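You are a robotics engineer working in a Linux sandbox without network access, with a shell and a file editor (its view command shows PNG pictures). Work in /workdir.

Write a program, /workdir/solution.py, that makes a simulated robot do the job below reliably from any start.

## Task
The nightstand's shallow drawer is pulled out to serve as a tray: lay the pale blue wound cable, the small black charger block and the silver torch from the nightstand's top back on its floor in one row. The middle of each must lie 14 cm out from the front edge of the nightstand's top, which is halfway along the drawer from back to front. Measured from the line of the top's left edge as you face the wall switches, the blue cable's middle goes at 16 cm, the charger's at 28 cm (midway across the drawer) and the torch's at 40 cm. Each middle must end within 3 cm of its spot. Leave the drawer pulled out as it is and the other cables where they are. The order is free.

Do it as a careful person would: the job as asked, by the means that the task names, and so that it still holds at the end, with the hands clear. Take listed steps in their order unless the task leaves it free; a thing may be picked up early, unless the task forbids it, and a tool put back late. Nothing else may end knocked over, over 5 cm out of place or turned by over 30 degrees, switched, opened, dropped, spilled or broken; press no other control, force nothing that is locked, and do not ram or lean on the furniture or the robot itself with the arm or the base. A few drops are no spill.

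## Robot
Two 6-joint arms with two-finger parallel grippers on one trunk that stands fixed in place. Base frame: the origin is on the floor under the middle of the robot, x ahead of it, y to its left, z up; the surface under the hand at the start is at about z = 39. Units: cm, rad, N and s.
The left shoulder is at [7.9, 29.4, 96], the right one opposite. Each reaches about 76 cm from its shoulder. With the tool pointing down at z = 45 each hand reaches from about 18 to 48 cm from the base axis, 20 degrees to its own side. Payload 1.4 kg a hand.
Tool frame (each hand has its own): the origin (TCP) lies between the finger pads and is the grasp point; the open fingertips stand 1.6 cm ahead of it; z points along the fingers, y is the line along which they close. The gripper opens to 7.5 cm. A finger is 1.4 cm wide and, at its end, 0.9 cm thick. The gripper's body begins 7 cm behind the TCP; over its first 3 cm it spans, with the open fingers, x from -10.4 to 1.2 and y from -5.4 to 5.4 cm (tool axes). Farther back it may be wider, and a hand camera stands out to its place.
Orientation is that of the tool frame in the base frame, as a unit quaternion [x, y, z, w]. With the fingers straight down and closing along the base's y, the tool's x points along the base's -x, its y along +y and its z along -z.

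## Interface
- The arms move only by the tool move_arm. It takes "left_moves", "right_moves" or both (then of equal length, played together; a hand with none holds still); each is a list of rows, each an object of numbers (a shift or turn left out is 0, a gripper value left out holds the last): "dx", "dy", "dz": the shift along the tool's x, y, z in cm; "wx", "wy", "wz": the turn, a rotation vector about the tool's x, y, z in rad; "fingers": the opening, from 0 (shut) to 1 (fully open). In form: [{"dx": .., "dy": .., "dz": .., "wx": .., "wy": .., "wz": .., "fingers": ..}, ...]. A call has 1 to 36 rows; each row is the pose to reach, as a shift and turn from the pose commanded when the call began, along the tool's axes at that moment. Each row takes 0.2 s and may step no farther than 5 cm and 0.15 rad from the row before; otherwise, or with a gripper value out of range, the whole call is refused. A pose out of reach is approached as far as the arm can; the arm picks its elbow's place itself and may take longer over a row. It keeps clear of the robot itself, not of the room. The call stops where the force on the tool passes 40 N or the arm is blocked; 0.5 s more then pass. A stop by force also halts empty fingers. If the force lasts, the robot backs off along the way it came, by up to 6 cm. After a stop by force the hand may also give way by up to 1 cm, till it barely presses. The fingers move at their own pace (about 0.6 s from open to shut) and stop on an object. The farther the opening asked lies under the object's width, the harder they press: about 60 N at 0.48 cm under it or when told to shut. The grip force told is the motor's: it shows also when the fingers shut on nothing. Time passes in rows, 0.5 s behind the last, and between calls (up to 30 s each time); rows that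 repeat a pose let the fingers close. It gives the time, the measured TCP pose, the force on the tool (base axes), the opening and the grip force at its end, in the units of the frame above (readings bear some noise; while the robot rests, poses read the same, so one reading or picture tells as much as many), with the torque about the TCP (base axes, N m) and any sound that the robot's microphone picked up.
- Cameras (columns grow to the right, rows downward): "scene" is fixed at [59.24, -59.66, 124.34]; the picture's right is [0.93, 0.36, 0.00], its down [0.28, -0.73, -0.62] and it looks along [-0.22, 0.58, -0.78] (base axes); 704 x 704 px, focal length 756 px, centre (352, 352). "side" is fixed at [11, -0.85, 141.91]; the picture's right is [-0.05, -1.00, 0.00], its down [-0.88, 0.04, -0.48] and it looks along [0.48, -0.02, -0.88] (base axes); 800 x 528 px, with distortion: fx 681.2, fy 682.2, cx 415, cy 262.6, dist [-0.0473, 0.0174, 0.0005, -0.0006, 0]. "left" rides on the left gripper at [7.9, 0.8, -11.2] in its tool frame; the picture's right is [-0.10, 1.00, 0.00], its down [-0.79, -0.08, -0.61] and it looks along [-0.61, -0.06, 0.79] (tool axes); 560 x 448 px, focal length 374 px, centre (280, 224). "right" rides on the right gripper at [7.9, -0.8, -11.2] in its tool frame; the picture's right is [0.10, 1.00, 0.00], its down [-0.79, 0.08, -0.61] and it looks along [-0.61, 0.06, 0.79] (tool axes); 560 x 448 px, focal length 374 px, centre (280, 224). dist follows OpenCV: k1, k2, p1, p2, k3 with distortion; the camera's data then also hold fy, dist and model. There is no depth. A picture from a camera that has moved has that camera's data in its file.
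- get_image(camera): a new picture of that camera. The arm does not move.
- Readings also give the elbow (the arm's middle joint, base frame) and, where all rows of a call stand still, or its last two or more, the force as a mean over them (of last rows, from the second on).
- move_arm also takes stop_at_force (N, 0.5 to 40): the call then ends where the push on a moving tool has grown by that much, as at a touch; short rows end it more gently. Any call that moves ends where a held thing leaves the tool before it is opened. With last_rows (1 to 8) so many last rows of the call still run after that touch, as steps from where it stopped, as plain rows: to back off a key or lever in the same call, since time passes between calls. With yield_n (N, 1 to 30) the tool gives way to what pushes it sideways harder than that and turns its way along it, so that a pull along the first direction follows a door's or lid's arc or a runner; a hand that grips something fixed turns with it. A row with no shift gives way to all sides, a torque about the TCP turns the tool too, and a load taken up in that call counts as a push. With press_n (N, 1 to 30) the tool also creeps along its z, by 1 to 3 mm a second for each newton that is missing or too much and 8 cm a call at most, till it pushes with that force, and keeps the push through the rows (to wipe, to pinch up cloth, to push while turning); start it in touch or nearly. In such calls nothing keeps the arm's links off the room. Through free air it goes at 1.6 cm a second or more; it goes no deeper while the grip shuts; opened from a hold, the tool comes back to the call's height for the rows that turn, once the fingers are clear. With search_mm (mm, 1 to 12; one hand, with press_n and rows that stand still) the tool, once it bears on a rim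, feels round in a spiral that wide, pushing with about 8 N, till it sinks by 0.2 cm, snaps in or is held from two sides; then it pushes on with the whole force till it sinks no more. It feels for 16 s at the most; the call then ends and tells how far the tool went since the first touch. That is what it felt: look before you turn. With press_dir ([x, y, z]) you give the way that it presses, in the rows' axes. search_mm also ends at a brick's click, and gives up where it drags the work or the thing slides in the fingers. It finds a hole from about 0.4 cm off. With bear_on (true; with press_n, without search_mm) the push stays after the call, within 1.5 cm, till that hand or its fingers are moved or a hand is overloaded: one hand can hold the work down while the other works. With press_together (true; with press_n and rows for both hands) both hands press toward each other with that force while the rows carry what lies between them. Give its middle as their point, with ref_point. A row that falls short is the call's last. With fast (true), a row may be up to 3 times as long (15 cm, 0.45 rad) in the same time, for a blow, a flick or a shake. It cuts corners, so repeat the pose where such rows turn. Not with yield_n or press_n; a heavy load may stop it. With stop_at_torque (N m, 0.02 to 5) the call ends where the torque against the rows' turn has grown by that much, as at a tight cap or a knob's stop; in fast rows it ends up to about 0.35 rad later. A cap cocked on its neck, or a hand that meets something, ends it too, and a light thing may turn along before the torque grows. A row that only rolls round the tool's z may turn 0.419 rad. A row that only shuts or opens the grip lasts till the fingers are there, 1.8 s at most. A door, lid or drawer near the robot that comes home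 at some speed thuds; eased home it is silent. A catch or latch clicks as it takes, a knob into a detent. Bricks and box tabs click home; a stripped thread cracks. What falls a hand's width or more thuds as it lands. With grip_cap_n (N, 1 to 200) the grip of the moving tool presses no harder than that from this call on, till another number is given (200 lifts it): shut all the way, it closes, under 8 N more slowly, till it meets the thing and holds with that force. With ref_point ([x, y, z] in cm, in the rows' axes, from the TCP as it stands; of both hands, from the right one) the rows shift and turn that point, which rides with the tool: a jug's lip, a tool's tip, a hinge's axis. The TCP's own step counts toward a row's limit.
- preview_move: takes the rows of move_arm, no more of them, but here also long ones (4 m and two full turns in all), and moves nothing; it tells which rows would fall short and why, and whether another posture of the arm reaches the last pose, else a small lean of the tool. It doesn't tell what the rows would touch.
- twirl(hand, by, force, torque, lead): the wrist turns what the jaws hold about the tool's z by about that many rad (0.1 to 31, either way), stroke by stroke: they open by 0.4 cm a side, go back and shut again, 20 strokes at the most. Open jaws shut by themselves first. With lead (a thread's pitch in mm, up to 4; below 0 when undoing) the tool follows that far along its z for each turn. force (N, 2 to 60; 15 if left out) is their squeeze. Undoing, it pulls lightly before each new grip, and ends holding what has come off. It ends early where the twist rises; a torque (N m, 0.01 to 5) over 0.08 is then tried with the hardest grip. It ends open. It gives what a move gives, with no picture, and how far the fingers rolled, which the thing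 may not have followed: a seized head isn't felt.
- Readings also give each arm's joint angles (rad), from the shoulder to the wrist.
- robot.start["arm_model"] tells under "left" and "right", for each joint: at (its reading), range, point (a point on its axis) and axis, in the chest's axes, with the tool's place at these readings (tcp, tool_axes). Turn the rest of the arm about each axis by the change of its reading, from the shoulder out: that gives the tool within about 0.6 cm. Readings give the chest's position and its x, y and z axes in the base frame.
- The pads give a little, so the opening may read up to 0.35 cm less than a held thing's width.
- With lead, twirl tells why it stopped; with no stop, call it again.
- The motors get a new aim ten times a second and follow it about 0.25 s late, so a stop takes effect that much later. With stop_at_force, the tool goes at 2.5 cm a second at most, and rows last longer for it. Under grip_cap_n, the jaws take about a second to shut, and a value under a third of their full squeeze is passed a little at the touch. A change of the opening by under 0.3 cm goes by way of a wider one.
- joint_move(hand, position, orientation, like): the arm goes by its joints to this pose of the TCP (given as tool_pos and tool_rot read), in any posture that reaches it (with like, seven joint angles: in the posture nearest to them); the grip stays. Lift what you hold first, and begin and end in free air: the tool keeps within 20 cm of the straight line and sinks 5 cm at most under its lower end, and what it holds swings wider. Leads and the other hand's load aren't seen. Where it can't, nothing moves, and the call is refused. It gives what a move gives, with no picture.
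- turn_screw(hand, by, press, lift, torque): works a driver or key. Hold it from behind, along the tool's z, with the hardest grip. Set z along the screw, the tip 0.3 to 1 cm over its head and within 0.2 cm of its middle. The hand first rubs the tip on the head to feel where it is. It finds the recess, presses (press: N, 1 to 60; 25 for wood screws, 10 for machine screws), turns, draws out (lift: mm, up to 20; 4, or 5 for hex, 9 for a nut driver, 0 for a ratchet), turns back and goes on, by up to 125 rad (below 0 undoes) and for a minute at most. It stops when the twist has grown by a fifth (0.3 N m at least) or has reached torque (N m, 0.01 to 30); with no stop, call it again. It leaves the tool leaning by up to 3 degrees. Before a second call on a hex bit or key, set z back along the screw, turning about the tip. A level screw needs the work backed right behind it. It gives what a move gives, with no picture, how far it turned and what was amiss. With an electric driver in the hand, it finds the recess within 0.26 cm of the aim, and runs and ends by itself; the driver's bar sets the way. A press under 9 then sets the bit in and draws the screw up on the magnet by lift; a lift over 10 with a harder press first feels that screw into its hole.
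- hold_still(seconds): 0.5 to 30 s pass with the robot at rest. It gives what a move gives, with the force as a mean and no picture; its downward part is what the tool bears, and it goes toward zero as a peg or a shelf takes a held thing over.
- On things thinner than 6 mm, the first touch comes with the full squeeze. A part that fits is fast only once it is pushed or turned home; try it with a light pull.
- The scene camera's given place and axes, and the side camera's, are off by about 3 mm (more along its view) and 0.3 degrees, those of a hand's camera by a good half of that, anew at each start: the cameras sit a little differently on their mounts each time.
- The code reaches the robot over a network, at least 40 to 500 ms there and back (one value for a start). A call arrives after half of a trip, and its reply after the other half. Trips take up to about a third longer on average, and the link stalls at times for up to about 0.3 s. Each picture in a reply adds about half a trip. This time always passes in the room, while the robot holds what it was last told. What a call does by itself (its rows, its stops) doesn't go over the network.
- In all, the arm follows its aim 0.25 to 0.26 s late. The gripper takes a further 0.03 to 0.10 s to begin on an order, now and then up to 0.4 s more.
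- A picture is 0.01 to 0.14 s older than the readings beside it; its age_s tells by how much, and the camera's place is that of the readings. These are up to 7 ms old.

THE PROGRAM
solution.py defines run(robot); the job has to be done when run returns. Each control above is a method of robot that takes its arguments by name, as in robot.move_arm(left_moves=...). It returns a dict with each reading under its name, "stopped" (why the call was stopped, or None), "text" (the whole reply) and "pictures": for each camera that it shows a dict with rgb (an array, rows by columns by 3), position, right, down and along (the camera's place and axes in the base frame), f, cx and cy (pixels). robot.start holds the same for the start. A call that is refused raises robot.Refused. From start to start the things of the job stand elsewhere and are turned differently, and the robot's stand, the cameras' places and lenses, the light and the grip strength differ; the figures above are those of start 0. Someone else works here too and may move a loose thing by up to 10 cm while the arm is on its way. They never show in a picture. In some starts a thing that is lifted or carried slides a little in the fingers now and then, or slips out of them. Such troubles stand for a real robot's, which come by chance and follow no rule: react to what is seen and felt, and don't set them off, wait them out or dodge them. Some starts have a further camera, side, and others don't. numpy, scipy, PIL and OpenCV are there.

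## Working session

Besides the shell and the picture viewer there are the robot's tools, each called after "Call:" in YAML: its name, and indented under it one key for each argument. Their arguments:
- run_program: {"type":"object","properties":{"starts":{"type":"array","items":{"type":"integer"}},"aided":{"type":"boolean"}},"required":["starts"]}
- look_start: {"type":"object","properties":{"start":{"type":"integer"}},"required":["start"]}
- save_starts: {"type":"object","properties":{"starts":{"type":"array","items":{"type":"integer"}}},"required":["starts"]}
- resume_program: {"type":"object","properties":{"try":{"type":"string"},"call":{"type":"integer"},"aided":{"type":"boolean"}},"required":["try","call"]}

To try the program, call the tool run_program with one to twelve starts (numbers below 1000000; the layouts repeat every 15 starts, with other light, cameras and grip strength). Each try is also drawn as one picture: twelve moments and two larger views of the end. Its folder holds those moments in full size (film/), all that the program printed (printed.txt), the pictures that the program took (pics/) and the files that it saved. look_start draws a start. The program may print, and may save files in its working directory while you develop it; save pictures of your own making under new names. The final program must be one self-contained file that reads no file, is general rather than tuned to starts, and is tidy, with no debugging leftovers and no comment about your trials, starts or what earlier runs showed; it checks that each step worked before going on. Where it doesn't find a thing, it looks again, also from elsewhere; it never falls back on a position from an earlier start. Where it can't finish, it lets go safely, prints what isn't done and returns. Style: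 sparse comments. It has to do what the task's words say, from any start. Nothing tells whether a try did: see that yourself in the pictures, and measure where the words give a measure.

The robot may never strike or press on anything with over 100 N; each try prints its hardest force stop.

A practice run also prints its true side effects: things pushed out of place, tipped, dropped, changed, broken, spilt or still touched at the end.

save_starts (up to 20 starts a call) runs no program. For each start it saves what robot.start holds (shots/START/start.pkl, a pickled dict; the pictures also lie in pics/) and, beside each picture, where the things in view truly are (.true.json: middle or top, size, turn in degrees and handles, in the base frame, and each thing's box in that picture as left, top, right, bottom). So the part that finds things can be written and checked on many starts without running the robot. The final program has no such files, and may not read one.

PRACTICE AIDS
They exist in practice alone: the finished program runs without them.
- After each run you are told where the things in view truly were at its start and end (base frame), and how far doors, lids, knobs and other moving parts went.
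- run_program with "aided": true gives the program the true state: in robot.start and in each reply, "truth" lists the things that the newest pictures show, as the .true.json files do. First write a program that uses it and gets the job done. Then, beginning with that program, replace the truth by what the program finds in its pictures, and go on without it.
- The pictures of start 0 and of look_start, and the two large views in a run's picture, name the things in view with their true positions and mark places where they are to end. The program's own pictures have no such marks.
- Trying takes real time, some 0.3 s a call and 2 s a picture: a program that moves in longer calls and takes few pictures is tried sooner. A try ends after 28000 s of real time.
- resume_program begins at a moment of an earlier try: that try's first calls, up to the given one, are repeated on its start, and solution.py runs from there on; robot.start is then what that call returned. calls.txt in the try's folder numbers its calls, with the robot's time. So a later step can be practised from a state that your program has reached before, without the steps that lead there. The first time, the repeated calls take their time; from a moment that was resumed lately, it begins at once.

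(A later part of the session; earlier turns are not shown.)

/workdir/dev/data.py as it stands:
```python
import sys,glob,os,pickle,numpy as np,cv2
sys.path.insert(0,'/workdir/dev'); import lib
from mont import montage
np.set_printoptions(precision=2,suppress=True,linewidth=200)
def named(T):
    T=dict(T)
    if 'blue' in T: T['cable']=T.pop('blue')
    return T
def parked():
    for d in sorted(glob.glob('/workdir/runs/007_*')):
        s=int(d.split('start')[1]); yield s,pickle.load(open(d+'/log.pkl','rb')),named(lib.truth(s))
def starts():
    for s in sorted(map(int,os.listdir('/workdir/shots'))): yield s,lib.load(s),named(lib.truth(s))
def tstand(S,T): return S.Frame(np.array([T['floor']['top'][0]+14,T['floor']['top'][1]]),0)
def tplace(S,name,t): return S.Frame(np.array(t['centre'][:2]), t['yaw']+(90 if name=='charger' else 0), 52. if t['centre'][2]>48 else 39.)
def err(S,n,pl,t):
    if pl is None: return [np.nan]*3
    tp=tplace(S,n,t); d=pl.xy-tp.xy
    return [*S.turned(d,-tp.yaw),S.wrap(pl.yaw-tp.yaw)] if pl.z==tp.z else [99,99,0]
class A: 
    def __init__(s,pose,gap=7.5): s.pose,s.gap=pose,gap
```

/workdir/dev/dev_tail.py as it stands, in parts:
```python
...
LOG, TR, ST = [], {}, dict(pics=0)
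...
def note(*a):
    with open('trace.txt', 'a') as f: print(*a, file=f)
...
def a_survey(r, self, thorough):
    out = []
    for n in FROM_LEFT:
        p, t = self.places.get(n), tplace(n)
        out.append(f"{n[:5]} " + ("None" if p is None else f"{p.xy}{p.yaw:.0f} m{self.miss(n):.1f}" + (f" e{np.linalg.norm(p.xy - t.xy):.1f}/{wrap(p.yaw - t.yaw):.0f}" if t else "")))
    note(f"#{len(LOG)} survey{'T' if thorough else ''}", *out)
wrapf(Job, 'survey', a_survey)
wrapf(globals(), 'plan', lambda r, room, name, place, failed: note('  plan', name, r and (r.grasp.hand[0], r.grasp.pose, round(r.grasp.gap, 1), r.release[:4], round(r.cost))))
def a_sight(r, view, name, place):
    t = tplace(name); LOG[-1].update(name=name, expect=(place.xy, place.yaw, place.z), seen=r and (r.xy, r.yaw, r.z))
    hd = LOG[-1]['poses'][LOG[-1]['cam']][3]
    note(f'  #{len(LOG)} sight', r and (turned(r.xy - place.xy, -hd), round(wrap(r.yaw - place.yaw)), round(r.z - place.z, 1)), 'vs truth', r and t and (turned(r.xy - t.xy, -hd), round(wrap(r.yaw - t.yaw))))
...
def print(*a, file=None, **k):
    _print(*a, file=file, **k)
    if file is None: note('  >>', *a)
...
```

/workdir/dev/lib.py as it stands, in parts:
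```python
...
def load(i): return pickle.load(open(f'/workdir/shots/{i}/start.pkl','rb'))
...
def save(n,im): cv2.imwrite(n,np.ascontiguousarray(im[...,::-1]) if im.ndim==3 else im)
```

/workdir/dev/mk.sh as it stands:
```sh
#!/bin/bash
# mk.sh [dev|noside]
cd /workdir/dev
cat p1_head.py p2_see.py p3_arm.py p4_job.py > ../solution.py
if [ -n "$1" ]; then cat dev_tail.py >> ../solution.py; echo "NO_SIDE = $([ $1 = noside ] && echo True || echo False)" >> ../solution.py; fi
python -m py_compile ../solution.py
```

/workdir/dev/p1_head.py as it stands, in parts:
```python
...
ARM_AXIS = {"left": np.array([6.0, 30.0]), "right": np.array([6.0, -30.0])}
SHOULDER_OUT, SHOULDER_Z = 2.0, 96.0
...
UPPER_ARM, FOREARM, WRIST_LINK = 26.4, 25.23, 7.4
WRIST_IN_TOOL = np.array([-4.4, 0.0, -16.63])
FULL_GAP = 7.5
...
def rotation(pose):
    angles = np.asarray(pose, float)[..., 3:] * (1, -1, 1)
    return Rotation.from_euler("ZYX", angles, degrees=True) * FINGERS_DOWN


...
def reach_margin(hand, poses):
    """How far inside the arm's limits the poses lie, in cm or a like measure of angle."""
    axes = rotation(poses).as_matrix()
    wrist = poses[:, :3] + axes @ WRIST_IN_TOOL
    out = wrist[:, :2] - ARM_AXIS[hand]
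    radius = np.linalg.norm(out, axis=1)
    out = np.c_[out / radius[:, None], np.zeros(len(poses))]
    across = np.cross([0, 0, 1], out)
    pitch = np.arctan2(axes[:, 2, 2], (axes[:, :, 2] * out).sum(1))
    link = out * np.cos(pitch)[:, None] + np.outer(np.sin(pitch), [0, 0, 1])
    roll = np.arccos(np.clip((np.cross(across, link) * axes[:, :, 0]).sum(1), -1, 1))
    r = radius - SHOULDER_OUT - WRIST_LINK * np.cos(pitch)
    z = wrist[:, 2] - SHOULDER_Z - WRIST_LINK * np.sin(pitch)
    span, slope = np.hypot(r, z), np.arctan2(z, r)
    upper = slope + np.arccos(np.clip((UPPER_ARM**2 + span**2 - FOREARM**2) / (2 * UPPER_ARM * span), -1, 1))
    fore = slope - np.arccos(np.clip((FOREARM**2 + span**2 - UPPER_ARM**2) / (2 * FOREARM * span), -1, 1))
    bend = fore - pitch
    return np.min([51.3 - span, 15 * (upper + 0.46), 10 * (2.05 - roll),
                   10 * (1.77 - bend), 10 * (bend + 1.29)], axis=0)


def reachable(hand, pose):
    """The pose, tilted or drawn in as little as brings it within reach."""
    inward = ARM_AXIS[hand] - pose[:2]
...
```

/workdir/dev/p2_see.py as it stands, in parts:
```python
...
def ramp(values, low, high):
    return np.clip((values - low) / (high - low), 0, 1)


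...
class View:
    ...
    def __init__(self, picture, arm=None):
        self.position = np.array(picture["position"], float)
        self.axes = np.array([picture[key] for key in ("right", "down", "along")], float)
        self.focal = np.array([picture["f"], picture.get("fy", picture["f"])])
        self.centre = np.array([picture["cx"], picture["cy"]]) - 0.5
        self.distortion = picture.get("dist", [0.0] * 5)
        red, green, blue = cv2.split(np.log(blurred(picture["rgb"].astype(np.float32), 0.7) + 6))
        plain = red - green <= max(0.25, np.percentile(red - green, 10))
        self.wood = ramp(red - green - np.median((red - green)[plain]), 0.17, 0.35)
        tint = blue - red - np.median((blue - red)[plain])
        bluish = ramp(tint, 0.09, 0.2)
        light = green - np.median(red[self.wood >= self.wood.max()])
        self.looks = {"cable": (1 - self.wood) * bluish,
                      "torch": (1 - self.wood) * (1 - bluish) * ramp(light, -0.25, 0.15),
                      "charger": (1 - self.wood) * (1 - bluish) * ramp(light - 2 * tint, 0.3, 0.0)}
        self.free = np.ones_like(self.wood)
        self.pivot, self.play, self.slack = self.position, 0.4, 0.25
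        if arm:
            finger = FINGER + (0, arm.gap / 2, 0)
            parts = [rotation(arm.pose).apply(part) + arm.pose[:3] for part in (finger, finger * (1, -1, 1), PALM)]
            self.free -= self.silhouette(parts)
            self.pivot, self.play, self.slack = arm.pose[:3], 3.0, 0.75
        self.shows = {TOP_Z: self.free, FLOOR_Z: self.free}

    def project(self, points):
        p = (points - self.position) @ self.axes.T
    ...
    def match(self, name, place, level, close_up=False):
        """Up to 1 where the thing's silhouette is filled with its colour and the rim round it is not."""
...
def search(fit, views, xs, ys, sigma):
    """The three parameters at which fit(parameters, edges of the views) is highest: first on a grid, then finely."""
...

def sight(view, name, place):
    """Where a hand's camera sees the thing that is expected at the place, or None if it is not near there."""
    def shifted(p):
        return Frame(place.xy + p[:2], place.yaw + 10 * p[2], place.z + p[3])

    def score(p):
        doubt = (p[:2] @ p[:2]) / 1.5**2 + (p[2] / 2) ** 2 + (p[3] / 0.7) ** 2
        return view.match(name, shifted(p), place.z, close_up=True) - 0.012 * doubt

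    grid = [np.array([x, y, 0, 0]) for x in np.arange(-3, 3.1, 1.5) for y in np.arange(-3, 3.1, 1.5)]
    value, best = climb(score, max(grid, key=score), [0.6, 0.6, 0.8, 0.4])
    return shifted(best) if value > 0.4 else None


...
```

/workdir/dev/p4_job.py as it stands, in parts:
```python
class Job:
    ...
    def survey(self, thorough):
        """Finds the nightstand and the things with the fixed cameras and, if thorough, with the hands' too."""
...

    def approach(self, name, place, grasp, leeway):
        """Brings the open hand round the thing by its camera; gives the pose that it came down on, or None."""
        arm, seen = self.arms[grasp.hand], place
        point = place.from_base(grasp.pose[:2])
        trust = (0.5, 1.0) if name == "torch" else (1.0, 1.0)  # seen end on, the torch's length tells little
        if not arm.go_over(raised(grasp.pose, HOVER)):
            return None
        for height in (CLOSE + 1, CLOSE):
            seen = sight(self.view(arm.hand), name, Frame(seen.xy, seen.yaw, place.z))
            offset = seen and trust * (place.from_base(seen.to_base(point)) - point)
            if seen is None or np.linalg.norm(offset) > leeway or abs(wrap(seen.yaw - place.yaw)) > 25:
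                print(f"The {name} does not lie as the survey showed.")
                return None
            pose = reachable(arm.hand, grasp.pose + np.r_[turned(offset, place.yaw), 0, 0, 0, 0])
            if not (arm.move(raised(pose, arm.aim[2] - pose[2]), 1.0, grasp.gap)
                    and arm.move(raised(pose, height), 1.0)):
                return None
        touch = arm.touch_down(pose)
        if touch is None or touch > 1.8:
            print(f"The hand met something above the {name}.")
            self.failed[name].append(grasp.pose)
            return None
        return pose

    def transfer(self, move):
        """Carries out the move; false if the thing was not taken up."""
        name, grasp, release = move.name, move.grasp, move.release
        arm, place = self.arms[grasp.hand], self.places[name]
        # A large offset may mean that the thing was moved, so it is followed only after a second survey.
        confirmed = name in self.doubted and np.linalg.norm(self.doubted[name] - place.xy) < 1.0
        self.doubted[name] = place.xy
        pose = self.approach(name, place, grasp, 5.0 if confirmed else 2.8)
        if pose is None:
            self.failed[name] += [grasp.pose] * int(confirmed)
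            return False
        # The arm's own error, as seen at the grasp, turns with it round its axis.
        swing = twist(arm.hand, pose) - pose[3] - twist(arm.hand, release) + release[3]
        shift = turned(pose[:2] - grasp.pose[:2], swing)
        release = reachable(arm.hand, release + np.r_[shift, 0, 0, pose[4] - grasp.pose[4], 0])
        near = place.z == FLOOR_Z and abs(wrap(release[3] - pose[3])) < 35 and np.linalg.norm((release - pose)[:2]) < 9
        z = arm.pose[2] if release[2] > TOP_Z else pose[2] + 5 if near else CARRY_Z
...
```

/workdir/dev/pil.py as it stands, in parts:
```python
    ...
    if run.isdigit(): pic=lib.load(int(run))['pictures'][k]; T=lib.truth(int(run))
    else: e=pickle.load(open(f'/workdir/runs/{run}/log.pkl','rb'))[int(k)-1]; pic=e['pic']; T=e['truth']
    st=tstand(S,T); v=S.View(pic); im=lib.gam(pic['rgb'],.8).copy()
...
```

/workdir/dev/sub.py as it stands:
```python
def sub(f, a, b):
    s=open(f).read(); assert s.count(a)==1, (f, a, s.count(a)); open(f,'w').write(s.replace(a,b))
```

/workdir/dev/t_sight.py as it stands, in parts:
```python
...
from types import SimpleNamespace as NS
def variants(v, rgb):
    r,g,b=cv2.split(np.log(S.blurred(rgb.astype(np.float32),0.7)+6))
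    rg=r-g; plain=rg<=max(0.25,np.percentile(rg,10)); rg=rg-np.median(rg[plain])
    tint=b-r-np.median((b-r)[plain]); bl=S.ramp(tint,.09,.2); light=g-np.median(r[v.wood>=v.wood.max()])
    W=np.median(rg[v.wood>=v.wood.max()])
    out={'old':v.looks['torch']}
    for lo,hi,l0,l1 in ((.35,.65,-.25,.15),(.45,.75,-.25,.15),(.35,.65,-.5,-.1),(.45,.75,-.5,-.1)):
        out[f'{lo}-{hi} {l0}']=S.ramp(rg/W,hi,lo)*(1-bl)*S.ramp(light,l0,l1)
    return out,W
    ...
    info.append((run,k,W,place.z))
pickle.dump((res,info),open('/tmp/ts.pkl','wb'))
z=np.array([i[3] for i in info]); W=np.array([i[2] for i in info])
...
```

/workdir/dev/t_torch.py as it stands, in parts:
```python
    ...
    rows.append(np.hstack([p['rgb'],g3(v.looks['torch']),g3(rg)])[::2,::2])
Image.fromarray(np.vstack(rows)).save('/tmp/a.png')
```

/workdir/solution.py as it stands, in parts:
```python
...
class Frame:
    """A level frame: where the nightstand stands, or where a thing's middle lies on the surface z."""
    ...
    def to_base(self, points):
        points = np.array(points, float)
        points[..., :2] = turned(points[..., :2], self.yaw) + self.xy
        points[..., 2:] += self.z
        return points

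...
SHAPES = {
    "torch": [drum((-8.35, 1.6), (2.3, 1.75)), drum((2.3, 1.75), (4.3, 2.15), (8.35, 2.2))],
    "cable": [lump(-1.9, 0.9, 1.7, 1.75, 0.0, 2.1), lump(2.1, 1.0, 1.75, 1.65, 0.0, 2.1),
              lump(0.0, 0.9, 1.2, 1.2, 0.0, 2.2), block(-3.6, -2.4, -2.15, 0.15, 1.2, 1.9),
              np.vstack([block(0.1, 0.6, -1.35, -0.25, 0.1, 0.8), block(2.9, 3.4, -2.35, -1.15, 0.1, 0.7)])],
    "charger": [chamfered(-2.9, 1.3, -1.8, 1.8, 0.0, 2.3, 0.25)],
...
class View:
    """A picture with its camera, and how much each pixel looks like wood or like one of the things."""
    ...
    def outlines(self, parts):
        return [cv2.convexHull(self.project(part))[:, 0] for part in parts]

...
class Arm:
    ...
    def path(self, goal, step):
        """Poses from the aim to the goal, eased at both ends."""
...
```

```bash
cd /workdir/dev; cat > t_body2.py <<'EOF'
import pickle,re,sys,numpy as np
exec(open('p1_head.py').read())
out=pickle.load(open('../runs/040_start5/log.pkl','rb'))
np.set_printoptions(precision=1,suppress=True)
for k,(poses,t) in out.items():
    m=reach_margin(k[0],poses)
    r=re.search(r'short: row (\d+).*?\(row \d+: ([^;]*)',t)
    if r:
        i=int(r.group(1))-1
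        if m[:i+1].min()>0: print(k[0][0],*k[1:],'x',poses[i,0],'m %.1f'%m[i],'cam',poses[i,:3]+rotation(poses[i]).apply([10.4,0,-12]),r.group(2)[-12:], 'FIRST' if i==0 else '')
    else:
        c=poses[-1,:3]+rotation(poses[-1]).apply([10.4,0,-12])
        if c[0]<16: print(k[0][0],*k[1:],'OK cam',c)
EOF
python t_body2.py
```

```text
l -10 42 -40 0 OK cam [ 9.5  3.3 54. ]
l -10 42 -40 20 x 20.5 m 3.4 cam [ 9.9  1.1 49.7] robot's body 
l -10 42 -40 40 x 27.5 m 3.1 cam [15.5 -0.1 44.5] robot's body 
l -10 42 0 0 OK cam [ 7.1 10.  54. ]
l -10 42 0 20 x 21.0 m 4.1 cam [ 7.1 10.  49.7] robot's body 
l -10 42 0 40 x 27.5 m 2.7 cam [11.8 10.  44.5] robot's body 
l -10 42 40 0 x 17.5 m 4.2 cam [ 9.5 16.7 54. ] robot's body 
l -10 42 40 20 x 20.5 m 3.7 cam [ 9.9 18.9 49.7] robot's body 
l -10 42 40 40 x 23.5 m 0.9 cam [11.5 20.1 44.5] robot's body 
l -10 42 80 0 x 20.5 m 4.2 cam [18.7 20.2 54. ] robot's body 
l -10 42 80 20 x 19.0 m 3.6 cam [16.6 23.7 49.7] robot's body 
l -10 42 80 40 x 17.5 m 0.2 cam [14.8 25.4 44.5] robot's body 
l -10 60 -40 0 x 18.0 m 5.1 cam [10.   3.3 72. ] robot's body 
l -10 60 -40 20 x 22.5 m 4.1 cam [11.9  1.1 67.7] robot's body 
l -10 60 -40 40 x 27.0 m 3.0 cam [15.  -0.1 62.5] robot's body 
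l -10 60 0 0 OK cam [ 7.1 10.  72. ]
l -10 60 0 20 x 23.5 m 10.4 cam [ 9.6 10.  67.7] robot's body 
l -10 60 0 40 x 30.5 m 6.6 cam [14.8 10.  62.5] robot's body 
l -10 60 40 0 x 18.0 m 13.9 cam [10.  16.7 72. ] robot's body 
l -10 60 40 20 x 24.0 m 8.7 cam [13.4 18.9 67.7] robot's body 
l -10 60 40 40 x 30.0 m 2.9 cam [18.  20.1 62.5] robot's body 
l -10 60 80 0 x 21.0 m 14.5 cam [19.2 20.2 72. ] robot's body 
l -10 60 80 20 x 22.5 m 8.9 cam [20.1 23.7 67.7] robot's body 
l -10 60 80 40 x 25.0 m 4.0 cam [22.3 25.4 62.5] robot's body 
r -26 42 -40 0 OK cam [  9.5 -19.3  54. ]
r -26 42 -40 20 OK cam [  6.9 -17.1  49.7]
r -26 42 -40 40 x 18.5 m 0.7 cam [  6.5 -15.9  44.5] robot's body 
r -26 42 0 0 OK cam [  7.1 -26.   54. ]
r -26 42 0 20 OK cam [  3.6 -26.   49.7]
r -26 42 40 0 OK cam [  9.5 -32.7  54. ]
r -26 42 40 20 OK cam [  6.9 -34.9  49.7]
r -26 42 80 0 OK cam [ 15.7 -36.2  54. ]
r -26 42 80 20 OK cam [ 15.1 -39.7  49.7]
r -26 42 80 40 OK cam [ 14.8 -41.4  44.5]
r -26 60 -40 0 OK cam [  9.5 -19.3  72. ]
r -26 60 -40 20 x 23.0 m 6.6 cam [ 12.4 -17.1  67.7] robot's body 
r -26 60 -40 40 x 28.0 m 5.7 cam [ 16.  -15.9  62.5] robot's body 
r -26 60 0 0 OK cam [  7.1 -26.   72. ]
r -26 60 0 20 x 24.5 m 4.9 cam [ 10.6 -26.   67.7] robot's body 
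r -26 60 0 40 x 32.5 m 0.8 cam [ 16.8 -26.   62.5] robot's body 
r -26 60 40 0 OK cam [  9.5 -32.7  72. ]
r -26 60 40 20 x 23.5 m 4.9 cam [ 12.9 -34.9  67.7] robot's body 
r -26 60 40 40 x 29.5 m 1.8 cam [ 17.5 -36.1  62.5] robot's body 
r -26 60 80 0 x 20.0 m 9.4 cam [ 18.2 -36.2  72. ] robot's body 
r -26 60 80 20 x 21.5 m 7.0 cam [ 19.1 -39.7  67.7] robot's body 
r -26 60 80 40 x 21.5 m 4.2 cam [ 18.8 -41.4  62.5] robot's body 
r -18 42 -40 0 OK cam [  9.5 -11.3  54. ]
r -18 42 -40 20 OK cam [ 6.9 -9.1 49.7]
r -18 42 -40 40 x 23.0 m 3.0 cam [11.  -7.9 44.5] robot's body 
r -18 42 0 0 OK cam [  7.1 -18.   54. ]
r -18 42 0 20 OK cam [  3.6 -18.   49.7]
r -18 42 0 40 x 23.0 m 0.5 cam [  7.3 -18.   44.5] robot's body 
r -18 42 40 0 OK cam [  9.5 -24.7  54. ]
r -18 42 40 20 OK cam [  6.9 -26.9  49.7]
r -18 42 80 0 OK cam [ 15.7 -28.2  54. ]
r -18 42 80 20 OK cam [ 15.1 -31.7  49.7]
r -18 60 -40 0 OK cam [  9.5 -11.3  72. ]
r -18 60 -40 20 x 22.5 m 6.6 cam [11.9 -9.1 67.7] robot's body 
r -18 60 -40 40 x 27.0 m 5.4 cam [15.  -7.9 62.5] robot's body 
r -18 60 0 0 OK cam [  7.1 -18.   72. ]
r -18 60 0 20 x 24.0 m 7.2 cam [ 10.1 -18.   67.7] robot's body 
r -18 60 0 40 x 31.5 m 3.0 cam [ 15.8 -18.   62.5] robot's body 
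r -18 60 40 0 x 17.5 m 11.3 cam [  9.5 -24.7  72. ] robot's body 
r -18 60 40 20 x 24.0 m 6.2 cam [ 13.4 -26.9  67.7] robot's body 
r -18 60 40 40 x 30.5 m 1.4 cam [ 18.5 -28.1  62.5] robot's body 
r -18 60 80 0 x 20.5 m 11.9 cam [ 18.7 -28.2  72. ] robot's body 
r -18 60 80 20 x 22.0 m 7.1 cam [ 19.6 -31.7  67.7] robot's body 
r -18 60 80 40 x 24.0 m 4.4 cam [ 21.3 -33.4  62.5] robot's body 
r -10 42 -40 0 OK cam [ 9.5 -3.3 54. ]
r -10 42 -40 20 x 21.0 m 3.6 cam [10.4 -1.1 49.7] robot's body 
r -10 42 -40 40 x 27.5 m 3.1 cam [15.5  0.1 44.5] robot's body 
r -10 42 0 0 OK cam [  7.1 -10.   54. ]
r -10 42 0 20 x 21.0 m 4.1 cam [  7.1 -10.   49.7] robot's body 
r -10 42 0 40 x 27.5 m 2.7 cam [ 11.8 -10.   44.5] robot's body 
r -10 42 40 0 x 17.5 m 4.2 cam [  9.5 -16.7  54. ] robot's body 
r -10 42 40 20 x 20.5 m 3.7 cam [  9.9 -18.9  49.7] robot's body 
r -10 42 40 40 x 23.5 m 0.9 cam [ 11.5 -20.1  44.5] robot's body 
r -10 42 80 0 x 20.5 m 4.2 cam [ 18.7 -20.2  54. ] robot's body 
r -10 42 80 20 x 19.0 m 3.6 cam [ 16.6 -23.7  49.7] robot's body 
r -10 42 80 40 x 17.5 m 0.2 cam [ 14.8 -25.4  44.5] robot's body 
r -10 60 -40 0 x 18.0 m 5.1 cam [10.  -3.3 72. ] robot's body 
r -10 60 -40 20 x 22.5 m 4.1 cam [11.9 -1.1 67.7] robot's body 
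r -10 60 -40 40 x 27.0 m 3.0 cam [15.   0.1 62.5] robot's body 
r -10 60 0 0 OK cam [  7.1 -10.   72. ]
r -10 60 0 20 x 23.5 m 10.4 cam [  9.6 -10.   67.7] robot's body 
r -10 60 0 40 x 30.5 m 6.6 cam [ 14.8 -10.   62.5] robot's body 
r -10 60 40 0 x 18.0 m 13.9 cam [ 10.  -16.7  72. ] robot's body 
r -10 60 40 20 x 24.0 m 8.7 cam [ 13.4 -18.9  67.7] robot's body 
r -10 60 40 40 x 30.0 m 2.9 cam [ 18.  -20.1  62.5] robot's body 
r -10 60 80 0 x 21.0 m 14.5 cam [ 19.2 -20.2  72. ] robot's body 
r -10 60 80 20 x 22.5 m 8.9 cam [ 20.1 -23.7  67.7] robot's body 
r -10 60 80 40 x 25.0 m 4.0 cam [ 22.3 -25.4  62.5] robot's body 
r -2 42 -40 0 x 18.5 m 3.4 cam [10.5  4.7 54. ] robot's body 
r -2 42 -40 20 x 24.5 m 3.1 cam [13.9  6.9 49.7] robot's body 
r -2 42 -40 40 x 35.0 m 0.9 cam [23.   8.1 44.5] robot's body FIRST
r -2 42 0 20 x 24.5 m 4.3 cam [10.6 -2.  49.7] robot's body 
r -2 42 0 40 x 31.5 m 3.1 cam [15.8 -2.  44.5] robot's body 
r -2 42 40 20 x 24.0 m 4.2 cam [ 13.4 -10.9  49.7] robot's body 
r -2 42 40 40 x 28.0 m 2.5 cam [ 16.  -12.1  44.5] robot's body 
r -2 42 80 20 x 23.0 m 4.2 cam [ 20.6 -15.7  49.7] robot's body 
r -2 42 80 40 x 22.0 m 2.2 cam [ 19.3 -17.4  44.5] robot's body 
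r -2 60 -40 0 x 18.0 m 3.3 cam [10.   4.7 72. ] robot's body 
r -2 60 -40 20 x 22.5 m 2.5 cam [11.9  6.9 67.7] robot's body 
r -2 60 -40 40 x 27.0 m 1.5 cam [15.   8.1 62.5] robot's body 
r -2 60 0 0 x 18.5 m 10.2 cam [ 8.1 -2.  72. ] robot's body 
r -2 60 0 20 x 23.5 m 10.2 cam [ 9.6 -2.  67.7] robot's body 
r -2 60 0 40 x 30.0 m 10.4 cam [14.3 -2.  62.5] robot's body 
r -2 60 40 0 x 18.5 m 13.7 cam [10.5 -8.7 72. ] robot's body 
r -2 60 40 20 x 24.0 m 11.3 cam [ 13.4 -10.9  67.7] robot's body 
r -2 60 40 40 x 29.5 m 5.4 cam [ 17.5 -12.1  62.5] robot's body 
r -2 60 80 0 x 21.0 m 13.5 cam [ 19.2 -12.2  72. ] robot's body 
r -2 60 80 20 x 23.0 m 11.2 cam [ 20.6 -15.7  67.7] robot's body 
r -2 60 80 40 x 25.0 m 5.4 cam [ 22.3 -17.4  62.5] robot's body 
```

```bash
cd /workdir/dev; cat > t_body3.py <<'EOF'
import pickle,re,sys,numpy as np
from scipy import optimize
src=open('p1_head.py').read().replace("    return np.min([51.3 - span","""    if DBG:
        S = np.r_[ARM_AXIS[hand], SHOULDER_Z] + SHOULDER_OUT * out
        E = S + UPPER_ARM * (out * np.cos(upper)[:, None] + np.outer(np.sin(upper), [0, 0, 1]))
        return S, E, wrist - WRIST_LINK * link, wrist
    return np.min([51.3 - span""")
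exec(src)
np.set_printoptions(precision=1,suppress=True,linewidth=200)
good=[];bad=[]
for run in ('039','040'):
  for k,(poses,t) in pickle.load(open(f'../runs/{run}_start5/log.pkl','rb')).items():
    DBG=False; m=reach_margin(k[0],poses); DBG=True; J=np.stack(reach_margin(k[0],poses),1)
    if k[0]=='left': continue
    r=re.search(r'short: row (\d+).*?\(row \d+: ([^;]*)',t)
    i=int(r.group(1))-1 if r else len(poses)
    good+=[J[j] for j in range(i) if m[j]>0]
    if r and i>0 and m[i]>0 and 'body' in r.group(2): bad.append(J[i])
good,bad=np.array(good),np.array(bad); print(len(good),len(bad))
for b in bad[np.argsort(bad[:,1,2])][::3]: print(*b[1:])
pickle.dump((good,bad),open('/tmp/gb.pkl','wb'))
EOF
python t_body3.py
```

```text
3009 72
[22.1 -9.8 84.6] [ 13.5 -20.6  63.5] [ 16.2 -17.2  57.6]
[22.1 -9.2 85.7] [ 15.  -18.4  63.3] [ 17.9 -14.7  57.6]
[21.1 -7.7 87.4] [28.6  3.5 66. ] [28.6  3.5 58.6]
[16.2 -4.7 88.5] [23.4 13.  72. ] [23.4 13.  64.6]
[21.8 -7.7 88.7] [ 18.3 -12.6  64.2] [ 20.2 -10.   57.6]
[19.8 -6.  89.8] [26.2  5.  68. ] [26.2  5.  60.6]
[21.9 -7.2 90.3] [ 17.9 -13.   66.1] [ 19.3 -11.   59.1]
[20.3 -6.  91. ] [23.5 -0.6 66.5] [23.3 -1.  59.1]
[20.9 -6.3 91.2] [21.3 -5.7 66. ] [21.3 -5.7 58.6]
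[21.  -6.3 91.4] [21.5 -5.5 66.1] [22.7 -3.5 59.1]
[ 32.8 -24.4 103.2] [ 20.6 -27.   81.3] [ 25.2 -26.   75.6]
[ 31.9 -22.6 104.7] [ 20.3 -25.9  82.5] [ 22.7 -25.2  75.6]
[ 26.5 -12.9 105.3] [ 20.7 -17.7  81.2] [ 24.4 -14.7  75.6]
[ 29.5 -17.5 105.7] [ 20.4 -22.3  82.6] [ 22.4 -21.3  75.6]
[ 23.  -10.1 106.6] [ 20.9 -12.5  81.6] [23.7 -9.2 75.6]
[ 22.9 -10.3 107.1] [ 20.9 -12.7  82.1] [ 23.2 -10.   75.6]
[ 19.2  -7.8 107.3] [21.2 -4.5 82.4] [22.7 -2.  75.6]
[ 19.6  -8.2 107.8] [21.9 -4.6 82.9] [21.4 -5.3 75.6]
[ 27.2 -15.9 108.1] [ 20.2 -20.5  84.3] [ 21.7 -19.5  77.1]
[ 26.4 -15.1 108.5] [ 20.8 -19.2  84.2] [ 22.4 -18.   77.1]
[ 19.6  -9.  108.9] [21.8 -5.7 84. ] [21.8 -5.7 76.6]
[ 19.3  -8.9 109.1] [21.5 -5.5 84.1] [22.7 -3.5 77.1]
[ 22.6 -11.5 109.2] [ 21.4 -12.8  84. ] [ 21.4 -12.8  76.6]
[ 22.4 -11.4 109.3] [ 20.8 -13.2  84.2] [ 22.2 -11.5  77.1]
```

```bash
cd /workdir/dev; cat tplan.py | head -40; ./mk.sh; python tplan.py > /tmp/plan_before.txt; python - <<'EOF'
from sub import sub
sub('p1_head.py', """    bend = fore - pitch
    return np.min([51.3 - span, 15 * (upper + 0.46), 10 * (2.05 - roll),
                   10 * (1.77 - bend), 10 * (bend + 1.29)], axis=0)
""", """    bend = fore - pitch
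    inward = np.degrees(np.arctan2(out[:, 1], out[:, 0])) * -np.sign(ARM_AXIS[hand][1])
    lowest = np.interp(inward, (50, 56, 64), (-0.46, -0.28, -0.16))  # the upper arm has to clear the trunk
    off_trunk = wrist[:, 0] - WRIST_LINK * link[:, 0] - TRUNK_FRONT
    return np.min([51.3 - span, 15 * (upper - lowest), off_trunk, 10 * (2.05 - roll),
                   10 * (1.77 - bend), 10 * (bend + 1.29)], axis=0)
""")
sub('p1_head.py', """WRIST_IN_TOOL = np.array""", """TRUNK_FRONT = 22.0  # the forearm stays ahead of this
WRIST_IN_TOOL = np.array""")
EOF
./mk.sh; python tplan.py > /tmp/plan_after.txt; diff /tmp/plan_before.txt /tmp/plan_after.txt | cut -c1-200; python - <<'EOF'
import pickle,re,sys,numpy as np
exec(open('/workdir/dev/p1_head.py').read())
n=0
for run in ('039','040'):
  for k,(poses,t) in pickle.load(open(f'/workdir/runs/{run}_start5/log.pkl','rb')).items():
    m=reach_margin(k[0],poses); r=re.search(r'short: row (\d+).*?\(row \d+: ([^;]*)',t)
    if r:
        i=int(r.group(1))-1
        if m[i]>0 and poses[i,2]<70: print(k,poses[i].round(1),m[i].round(1),r.group(2))
EOF
```

```text
from data import *
import build,time,cv2,sys; S=build.mod(); 
def footprint(stand, name, place):
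    mask = np.zeros(S.ON_TOP.shape, np.uint8)
    for part in S.SHAPES[name]:
        i, j = S.cells(stand.from_base(place.to_base(part)))
        cv2.fillConvexPoly(mask, cv2.convexHull(np.c_[j, i].astype(np.int32)), 1)
    return cv2.dilate(mask,np.ones((3,3),np.uint8)) > 0
def scene(i):
    T=named(lib.truth(i)); stand=tstand(S,T)
    other=np.zeros(S.ON_TOP.shape,bool)
    T['dark']=dict(centre=[*stand.to_base([-5.2,-17.9]),40.1],size=[10.2,3.5,2.2],yaw=-90)
    for n in ('white','dark','small plug','wide plug'):
        if n in T:
            t=T[n]; S.SHAPES['_']=[S.lump(0,0,t['size'][0]/2,t['size'][1]/2,0,1)]; other|=footprint(stand,'_',tplace(S,n,t)); del S.SHAPES['_']
    return stand,other,{n:tplace(S,n,T[n]) for n in S.SHAPES}
def solve(stand,other,P,name,out):
    for k in range(4):
        place=P[name]; m=other.copy()
        for n in P:
            if n!=name: m|=footprint(stand,n,P[n])
        room=S.Room(stand,m); p=S.plan(room,name,place,[])
        if p is None: out.append(f'{name[:5]} NO PLAN'); return False
        g,rel=p.grasp,p.release; turn=S.wrap(rel[3]-g.pose[3]); xy=rel[:2]-S.turned(g.pose[:2]-g.held.xy,turn)
        P[name]=S.Frame(xy,g.held.yaw+turn,52. if rel[2]>50 else 39.); off=xy-S.spot(stand,name)
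        out.append(f"{name[:3]} {g.hand[0]} h{g.pose[3]:.0f} t{g.pose[4]:.0f} l{g.pose[5]:.0f} sq{g.held.yaw-place.yaw:.0f} g{g.gap:.1f} c{g.cost:.0f}+{p.cost-g.cost:.0f} m{S.reach_margin(g.hand,rel[None])[0]:.1f} y{S.wrap(P[name].yaw):.0f}"+(f" off{off.round()}" if np.linalg.norm(off)>1.2 else ''))
        if np.linalg.norm(off)<1.2: return True
    return False
if __name__=='__main__':
  for i in range(15):
    stand,other,P=scene(i); out=[]
    for name in ('torch','charger','cable'): solve(stand,other,P,name,out)
    print(i,stand.xy,' | '.join(out))
12c12
< 11 [47. -5.] tor r h0 t20 l0 sq0 g6.6 c2+8 m3.6 y50 off[0. 4.] | tor r h50 t0 l0 sq0 g6.6 c0+4 m3.4 y30 | cha l h0 t24 l0 sq0 g6.0 c3+1 m2.3 y-50 | cab l h-130 t-4 l4 sq-9 g7.5 c2+1 m1.9 y-90
---
> 11 [47. -5.] tor r h0 t20 l0 sq0 g6.6 c2+8 m3.6 y50 off[0. 4.] | tor r h50 t0 l0 sq0 g6.6 c0+4 m3.4 y30 | cha l h0 t24 l0 sq0 g6.0 c3+1 m1.6 y-60 | cab l h-130 t-4 l4 sq-9 g7.5 c2+1 m1.9 y-90
('left', -10, 42, -40, 40) [27.5 10.  42.  40.  40.   0. ] 0.3 the arm would meet the robot's body
('right', -10, 42, -40, 40) [ 27.5 -10.   42.  -40.   40.    0. ] 0.3 the arm would meet the robot's body
('right', -2, 42, -40, 20) [ 24.5  -2.   42.  -40.   20.    0. ] 0.6 the arm would meet the robot's body
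('right', -2, 42, 0, 0) [19. -2. 42.  0.  0.  0.] 0.7 the arm would meet the robot's body
('right', -2, 42, 0, 20) [24.5 -2.  42.   0.  20.   0. ] 0.2 the arm would meet the robot's body
('right', -2, 42, 0, 40) [31.5 -2.  42.   0.  40.   0. ] 0.2 the arm would meet the robot's body
('right', -2, 60, -40, 40) [ 27.  -2.  60. -40.  40.   0.] 0.1 the arm would meet the robot's body
('right', -2, 60, 0, 0) [18.5 -2.  60.   0.   0.   0. ] 0.9 the arm would meet the robot's body
```

```bash
cd /workdir/dev; python - <<'EOF'
from sub import sub
sub('p1_head.py', "(50, 56, 64)", "(49, 55, 63)")
import pickle,numpy as np
res,info=pickle.load(open('/tmp/ts.pkl','rb'))
np.set_printoptions(precision=2,suppress=True,linewidth=200)
o=np.array(res['old']); n=np.array(res['0.45-0.75 -0.5']); m=np.array(res['0.45-0.75 -0.25'])
for i in range(len(o)):
    if np.isnan(n[i,0]) or n[i,0]<.56 or abs(n[i,1]-o[i,1])>1.5: print(info[i][:2],info[i][3],o[i],n[i],m[i,:2])
EOF
cat t_find2.py
```

```text
('015_start27', 6) 52.0 [ 0.85 -1.53  0.11  0.31 -1.11] [ 0.85 -3.9  -0.17  0.86 -0.44] [ 0.86 -1.7 ]
('015_start44', 18) 39.0 [ 0.62  3.34  0.42 -1.5  -0.49] [ 0.77  1.74  0.07 -1.18 -0.09] [0.63 3.67]
('015_start44', 21) 39.0 [ 0.62  3.45  0.37 -0.86 -0.5 ] [ 0.78  1.63 -0.02 -1.25 -0.19] [0.63 3.69]
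('016_start22', 5) 52.0 [0.78 0.   0.   0.   0.08] [ 0.74 -2.87 -0.13  0.84  0.32] [ 0.73 -1.64]
('019_start30', 5) 52.0 [0.49 0.   0.   0.   0.32] [nan nan nan nan nan] [ 0.48 -0.08]
('019_start30', 6) 52.0 [ 0.82  0.    0.    0.   -0.18] [ 0.52  4.7  -0.43 -2.15  0.18] [0.5  4.79]
('022_start3000', 2) 52.0 [0.51 0.   0.   0.   0.06] [ 0.52 -0.03  0.04 -0.74  0.05] [ 0.5  -0.11]
('022_start3003', 3) 52.0 [0.8  0.   0.   0.   0.51] [ 0.85 -1.78 -0.19  0.77  0.94] [0.84 0.85]
('034_start5', 6) 39.0 [ 0.5   0.    0.    0.   -0.12] [ 0.48 -0.18 -0.22  2.27  0.09] [ 0.49 -0.31]
from data import *
import build,time; S=build.mod(); R={}
from multiprocessing import Pool
def one(s):
    St,T=lib.load(s),named(lib.truth(s)); V=[S.View(St['pictures'][c]) for c in ('scene','side')]
    st=S.find_stand(V,[]); out=[]
    for v in V: v.align(st)
    for n in S.SHAPES:
        if n not in T: continue
        pl=S.find_thing(V,st,n,0.6); e=err(S,n,pl,T[n]); out.append((s,n,e,None if pl is None else np.round([v.match(n,pl,pl.z) for v in V],2)))
    return out
with Pool(2) as p:
    for out in p.imap(one,range(2000,2040)):
        for s,n,e,m in out:
            R.setdefault(n,[]).append(e)
            if not(np.hypot(*e[:2])<1.2 and abs(e[2])<25): print(s,n,np.round(e,1),m)
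for k,a in R.items():
    a=np.array(a); print(k,len(a),'med',np.nanmedian(a,0),'mad',np.nanmedian(abs(a-np.nanmedian(a,0)),0))
```

```bash
cd /workdir/dev; cat > t_sight2.py <<'EOF'
import sys, glob, pickle, json, numpy as np, cv2
sys.path.insert(0,'/workdir')
import solution as S
from PIL import Image
from types import SimpleNamespace as NS
src=open('t_sight.py').read(); exec(src[src.index('def variants'):src.index('res={}')])
rows=[]
for run,k in (('019_start30',5),('019_start30',6),('016_start22',5),('022_start3000',2),('034_start5',6)):
    e=pickle.load(open(f'/workdir/runs/{run}/log.pkl','rb'))[k]
    v=S.View(e['pic'],NS(pose=e['poses'][e['cam']],gap=e['gaps'][e['cam']]))
    vs,W=variants(v,e['pic']['rgb'])
    g3=lambda a:np.repeat((np.clip(a,0,1)*255).astype(np.uint8)[...,None],3,2)
    im=e['pic']['rgb'].copy()
    for o in v.outlines([S.Frame(*e['seen']).to_base(p) for p in S.SHAPES['torch']]): cv2.polylines(im,[o.astype(np.int32)],True,(0,255,0),2)
    rows.append(np.hstack([im,g3(vs['old']*v.free),g3(vs['0.45-0.75 -0.5']*v.free)])[::2,::2])
Image.fromarray(np.vstack(rows)).save('/tmp/a.png')
EOF
python t_sight2.py
```

```text
(no output)
```

View /tmp/a.png

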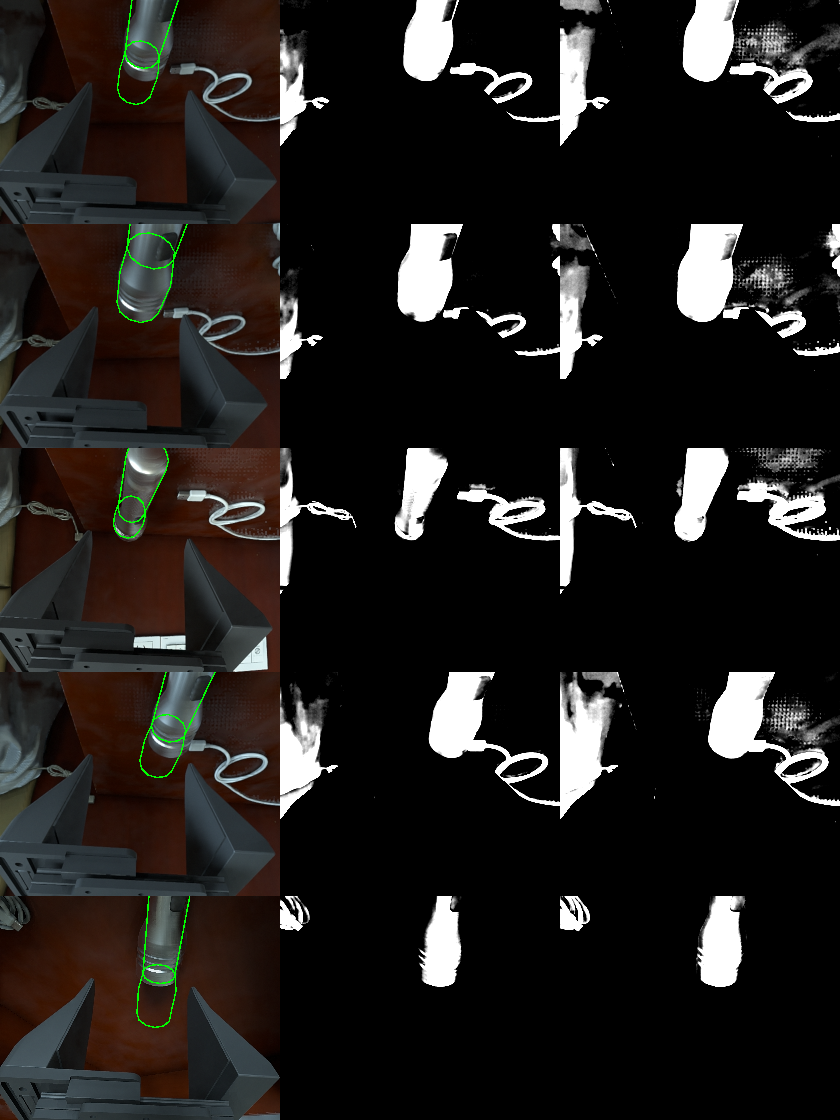

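```bash
cd /workdir/dev; python - <<'EOF'
from sub import sub
sub('p2_see.py', """        self.wood = ramp(red - green - np.median((red - green)[plain]), 0.17, 0.35)
""", """        redness = red - green - np.median((red - green)[plain])
        self.wood = ramp(redness, 0.17, 0.35)
        wooden = self.wood >= self.wood.max()
""")
sub('p2_see.py', "light = green - np.median(red[self.wood >= self.wood.max()])", "light = green - np.median(red[wooden])")
sub('p2_see.py', """            self.pivot, self.play, self.slack = arm.pose[:3], 3.0, 0.75
""", """            self.pivot, self.play, self.slack = arm.pose[:3], 3.0, 0.75
            mirrored = redness / max(np.median(redness[wooden]), 0.5)  # from near, the torch's flanks mirror the wood
            self.looks["torch"] = ramp(mirrored, 0.75, 0.45) * (1 - bluish) * ramp(light, -0.5, -0.1)
""")
EOF
./mk.sh; cat > t_sight3.py <<'EOF'
import sys, glob, pickle, numpy as np
sys.path.insert(0,'/workdir')
import solution as S
from types import SimpleNamespace as NS
np.set_printoptions(precision=2,suppress=True)
R={}
for f in sorted(glob.glob('/workdir/runs/0*/log.pkl')):
    run=f.split('/')[3]
    if not 15<=int(run[:3])<=34: continue
    for k,e in enumerate(pickle.load(open(f,'rb'))):
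        if not e.get('name'): continue
        v=S.View(e['pic'],NS(pose=e['poses'][e['cam']],gap=e['gaps'][e['cam']])); place=S.Frame(*e['expect']); n=e['name']
        s=S.sight(v,n,place); m=v.match(n,s,place.z,True) if s else 0
        t=e['truth'].get(n); moved=t and np.linalg.norm(np.array(t['centre'][:2])-place.xy)
        R.setdefault((n,place.z),[]).append(m)
        if m<0.6 and n=='torch' or m<0.5 or (moved or 0)>3.5: print(run,k,n,place.z,'match %.2f'%m,'true off',moved and round(moved,1), s and (s.xy-place.xy))
for k,a in R.items(): print(k,len(a),np.percentile(a,[0,2,5,10,50]))
EOF
python t_sight3.py
```

```text
015_start26 2 torch 52.0 match 0.00 true off 8.0 None
015_start27 2 torch 52.0 match 0.66 true off 5.7 [ 1.25 -0.55]
015_start27 3 torch 52.0 match 0.81 true off 4.0 [ 3.93 -0.4 ]
015_start44 37 torch 39.0 match 0.76 true off 4.3 [ 0.22 -1.02]
015_start44 45 torch 39.0 match 0.73 true off 4.0 [ 0.67 -1.16]
015_start44 53 torch 39.0 match 0.74 true off 4.1 [ 0.56 -1.13]
015_start44 61 torch 39.0 match 0.71 true off 3.8 [ 0.78 -1.14]
015_start44 69 torch 39.0 match 0.74 true off 4.0 [ 0.48 -0.93]
015_start44 77 torch 39.0 match 0.72 true off 4.1 [ 0.49 -1.21]
015_start44 85 torch 39.0 match 0.74 true off 4.0 [ 0.54 -0.91]
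016_start22 2 torch 52.0 match 0.00 true off 7.4 None
019_start30 5 torch 52.0 match 0.00 true off 7.6 None
019_start30 6 torch 52.0 match 0.52 true off 6.5 [-1.64  0.09]
019_start35 27 torch 39.0 match 0.59 true off 1.2 [0.06 0.91]
019_start35 46 charger 39.0 match 0.00 true off 1.9 None
019_start35 52 charger 52.0 match 0.00 true off 32.2 None
019_start35 64 charger 52.0 match 0.00 true off 41.5 None
019_start35 70 charger 52.0 match 0.00 true off 32.1 None
019_start35 76 charger 52.0 match 0.00 true off 41.6 None
019_start35 82 charger 52.0 match 0.00 true off 26.5 None
019_start36 12 torch 39.0 match 0.00 true off 7.4 None
019_start74 12 torch 39.0 match 0.79 true off 4.5 [ 3.74 -1.89]
022_start3000 2 torch 52.0 match 0.52 true off 7.2 [-2.61  2.74]
022_start3001 2 torch 52.0 match 0.58 true off 6.0 [ 2.53 -1.42]
022_start3006 6 torch 39.0 match 0.80 true off 5.2 [ 3.35 -3.11]
034_start0 2 torch 52.0 match 0.79 true off 7.2 [-6.12  1.73]
034_start5 6 torch 39.0 match 0.48 true off 8.5 [-2.93 -1.52]
034_start5 7 torch 39.0 match 0.78 true off 5.8 [-1.75 -3.7 ]
('torch', 52.0) 84 [0.   0.   0.53 0.74 0.87]
('torch', 39.0) 109 [0.   0.59 0.68 0.72 0.76]
('cable', 52.0) 87 [0.63 0.66 0.67 0.68 0.73]
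('charger', 52.0) 68 [0.   0.   0.   0.82 0.98]
('charger', 39.0) 1 [0. 0. 0. 0. 0.]
('cable', 39.0) 2 [0.68 0.68 0.68 0.68 0.7 ]
```

```bash
cd /workdir/dev; python - <<'EOF'
from sub import sub
sub('p2_see.py', "def sight(view, name, place):", "def sight(view, name, place, least_match):")
sub('p2_see.py', "if value > 0.4 else None", "if value > least_match else None")
sub('p4_job.py', "def approach(self, name, place, grasp, leeway):", "def approach(self, name, place, grasp, leeway, least_match):")
sub('p4_job.py', "Frame(seen.xy, seen.yaw, place.z))", "Frame(seen.xy, seen.yaw, place.z), least_match)")
sub('p4_job.py', """        # A large offset may mean that the thing was moved, so it is followed only after a second survey.
""", """        # A large offset or a poor match may mean that the thing was moved, so it calls for a second survey.
""")
sub('p4_job.py', """        pose = self.approach(name, place, grasp, 5.0 if confirmed else 2.8)
""", """        leeway, least_match = (5.0, 0.4) if confirmed else (2.8, 0.57)
        pose = self.approach(name, place, grasp, leeway, least_match)
""")
sub('dev_tail.py', "def a_sight(r, view, name, place):", "def a_sight(r, view, name, place, least):")
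sub('dev_tail.py', """    note(f"#{len(LOG)} survey{'T' if thorough else ''}", *out)""", """    note(f"#{len(LOG)} survey{'T' if thorough else ''}", *out, 'D', [v for k, v in TR.get('drawer', {}).items() if k in ('slid', 'slid_to', 'travel', 'joint')] or TR.get('floor', {}).get('top'))""")
EOF
python - <<'EOF'
import pickle
L=pickle.load(open('/workdir/runs/034_start0/log.pkl','rb')); print(L[1]['truth']['drawer'])
EOF
./mk.sh dev
```

```text
Traceback (most recent call last):
  File "<stdin>", line 2, in <module>
KeyError: 'drawer'
```

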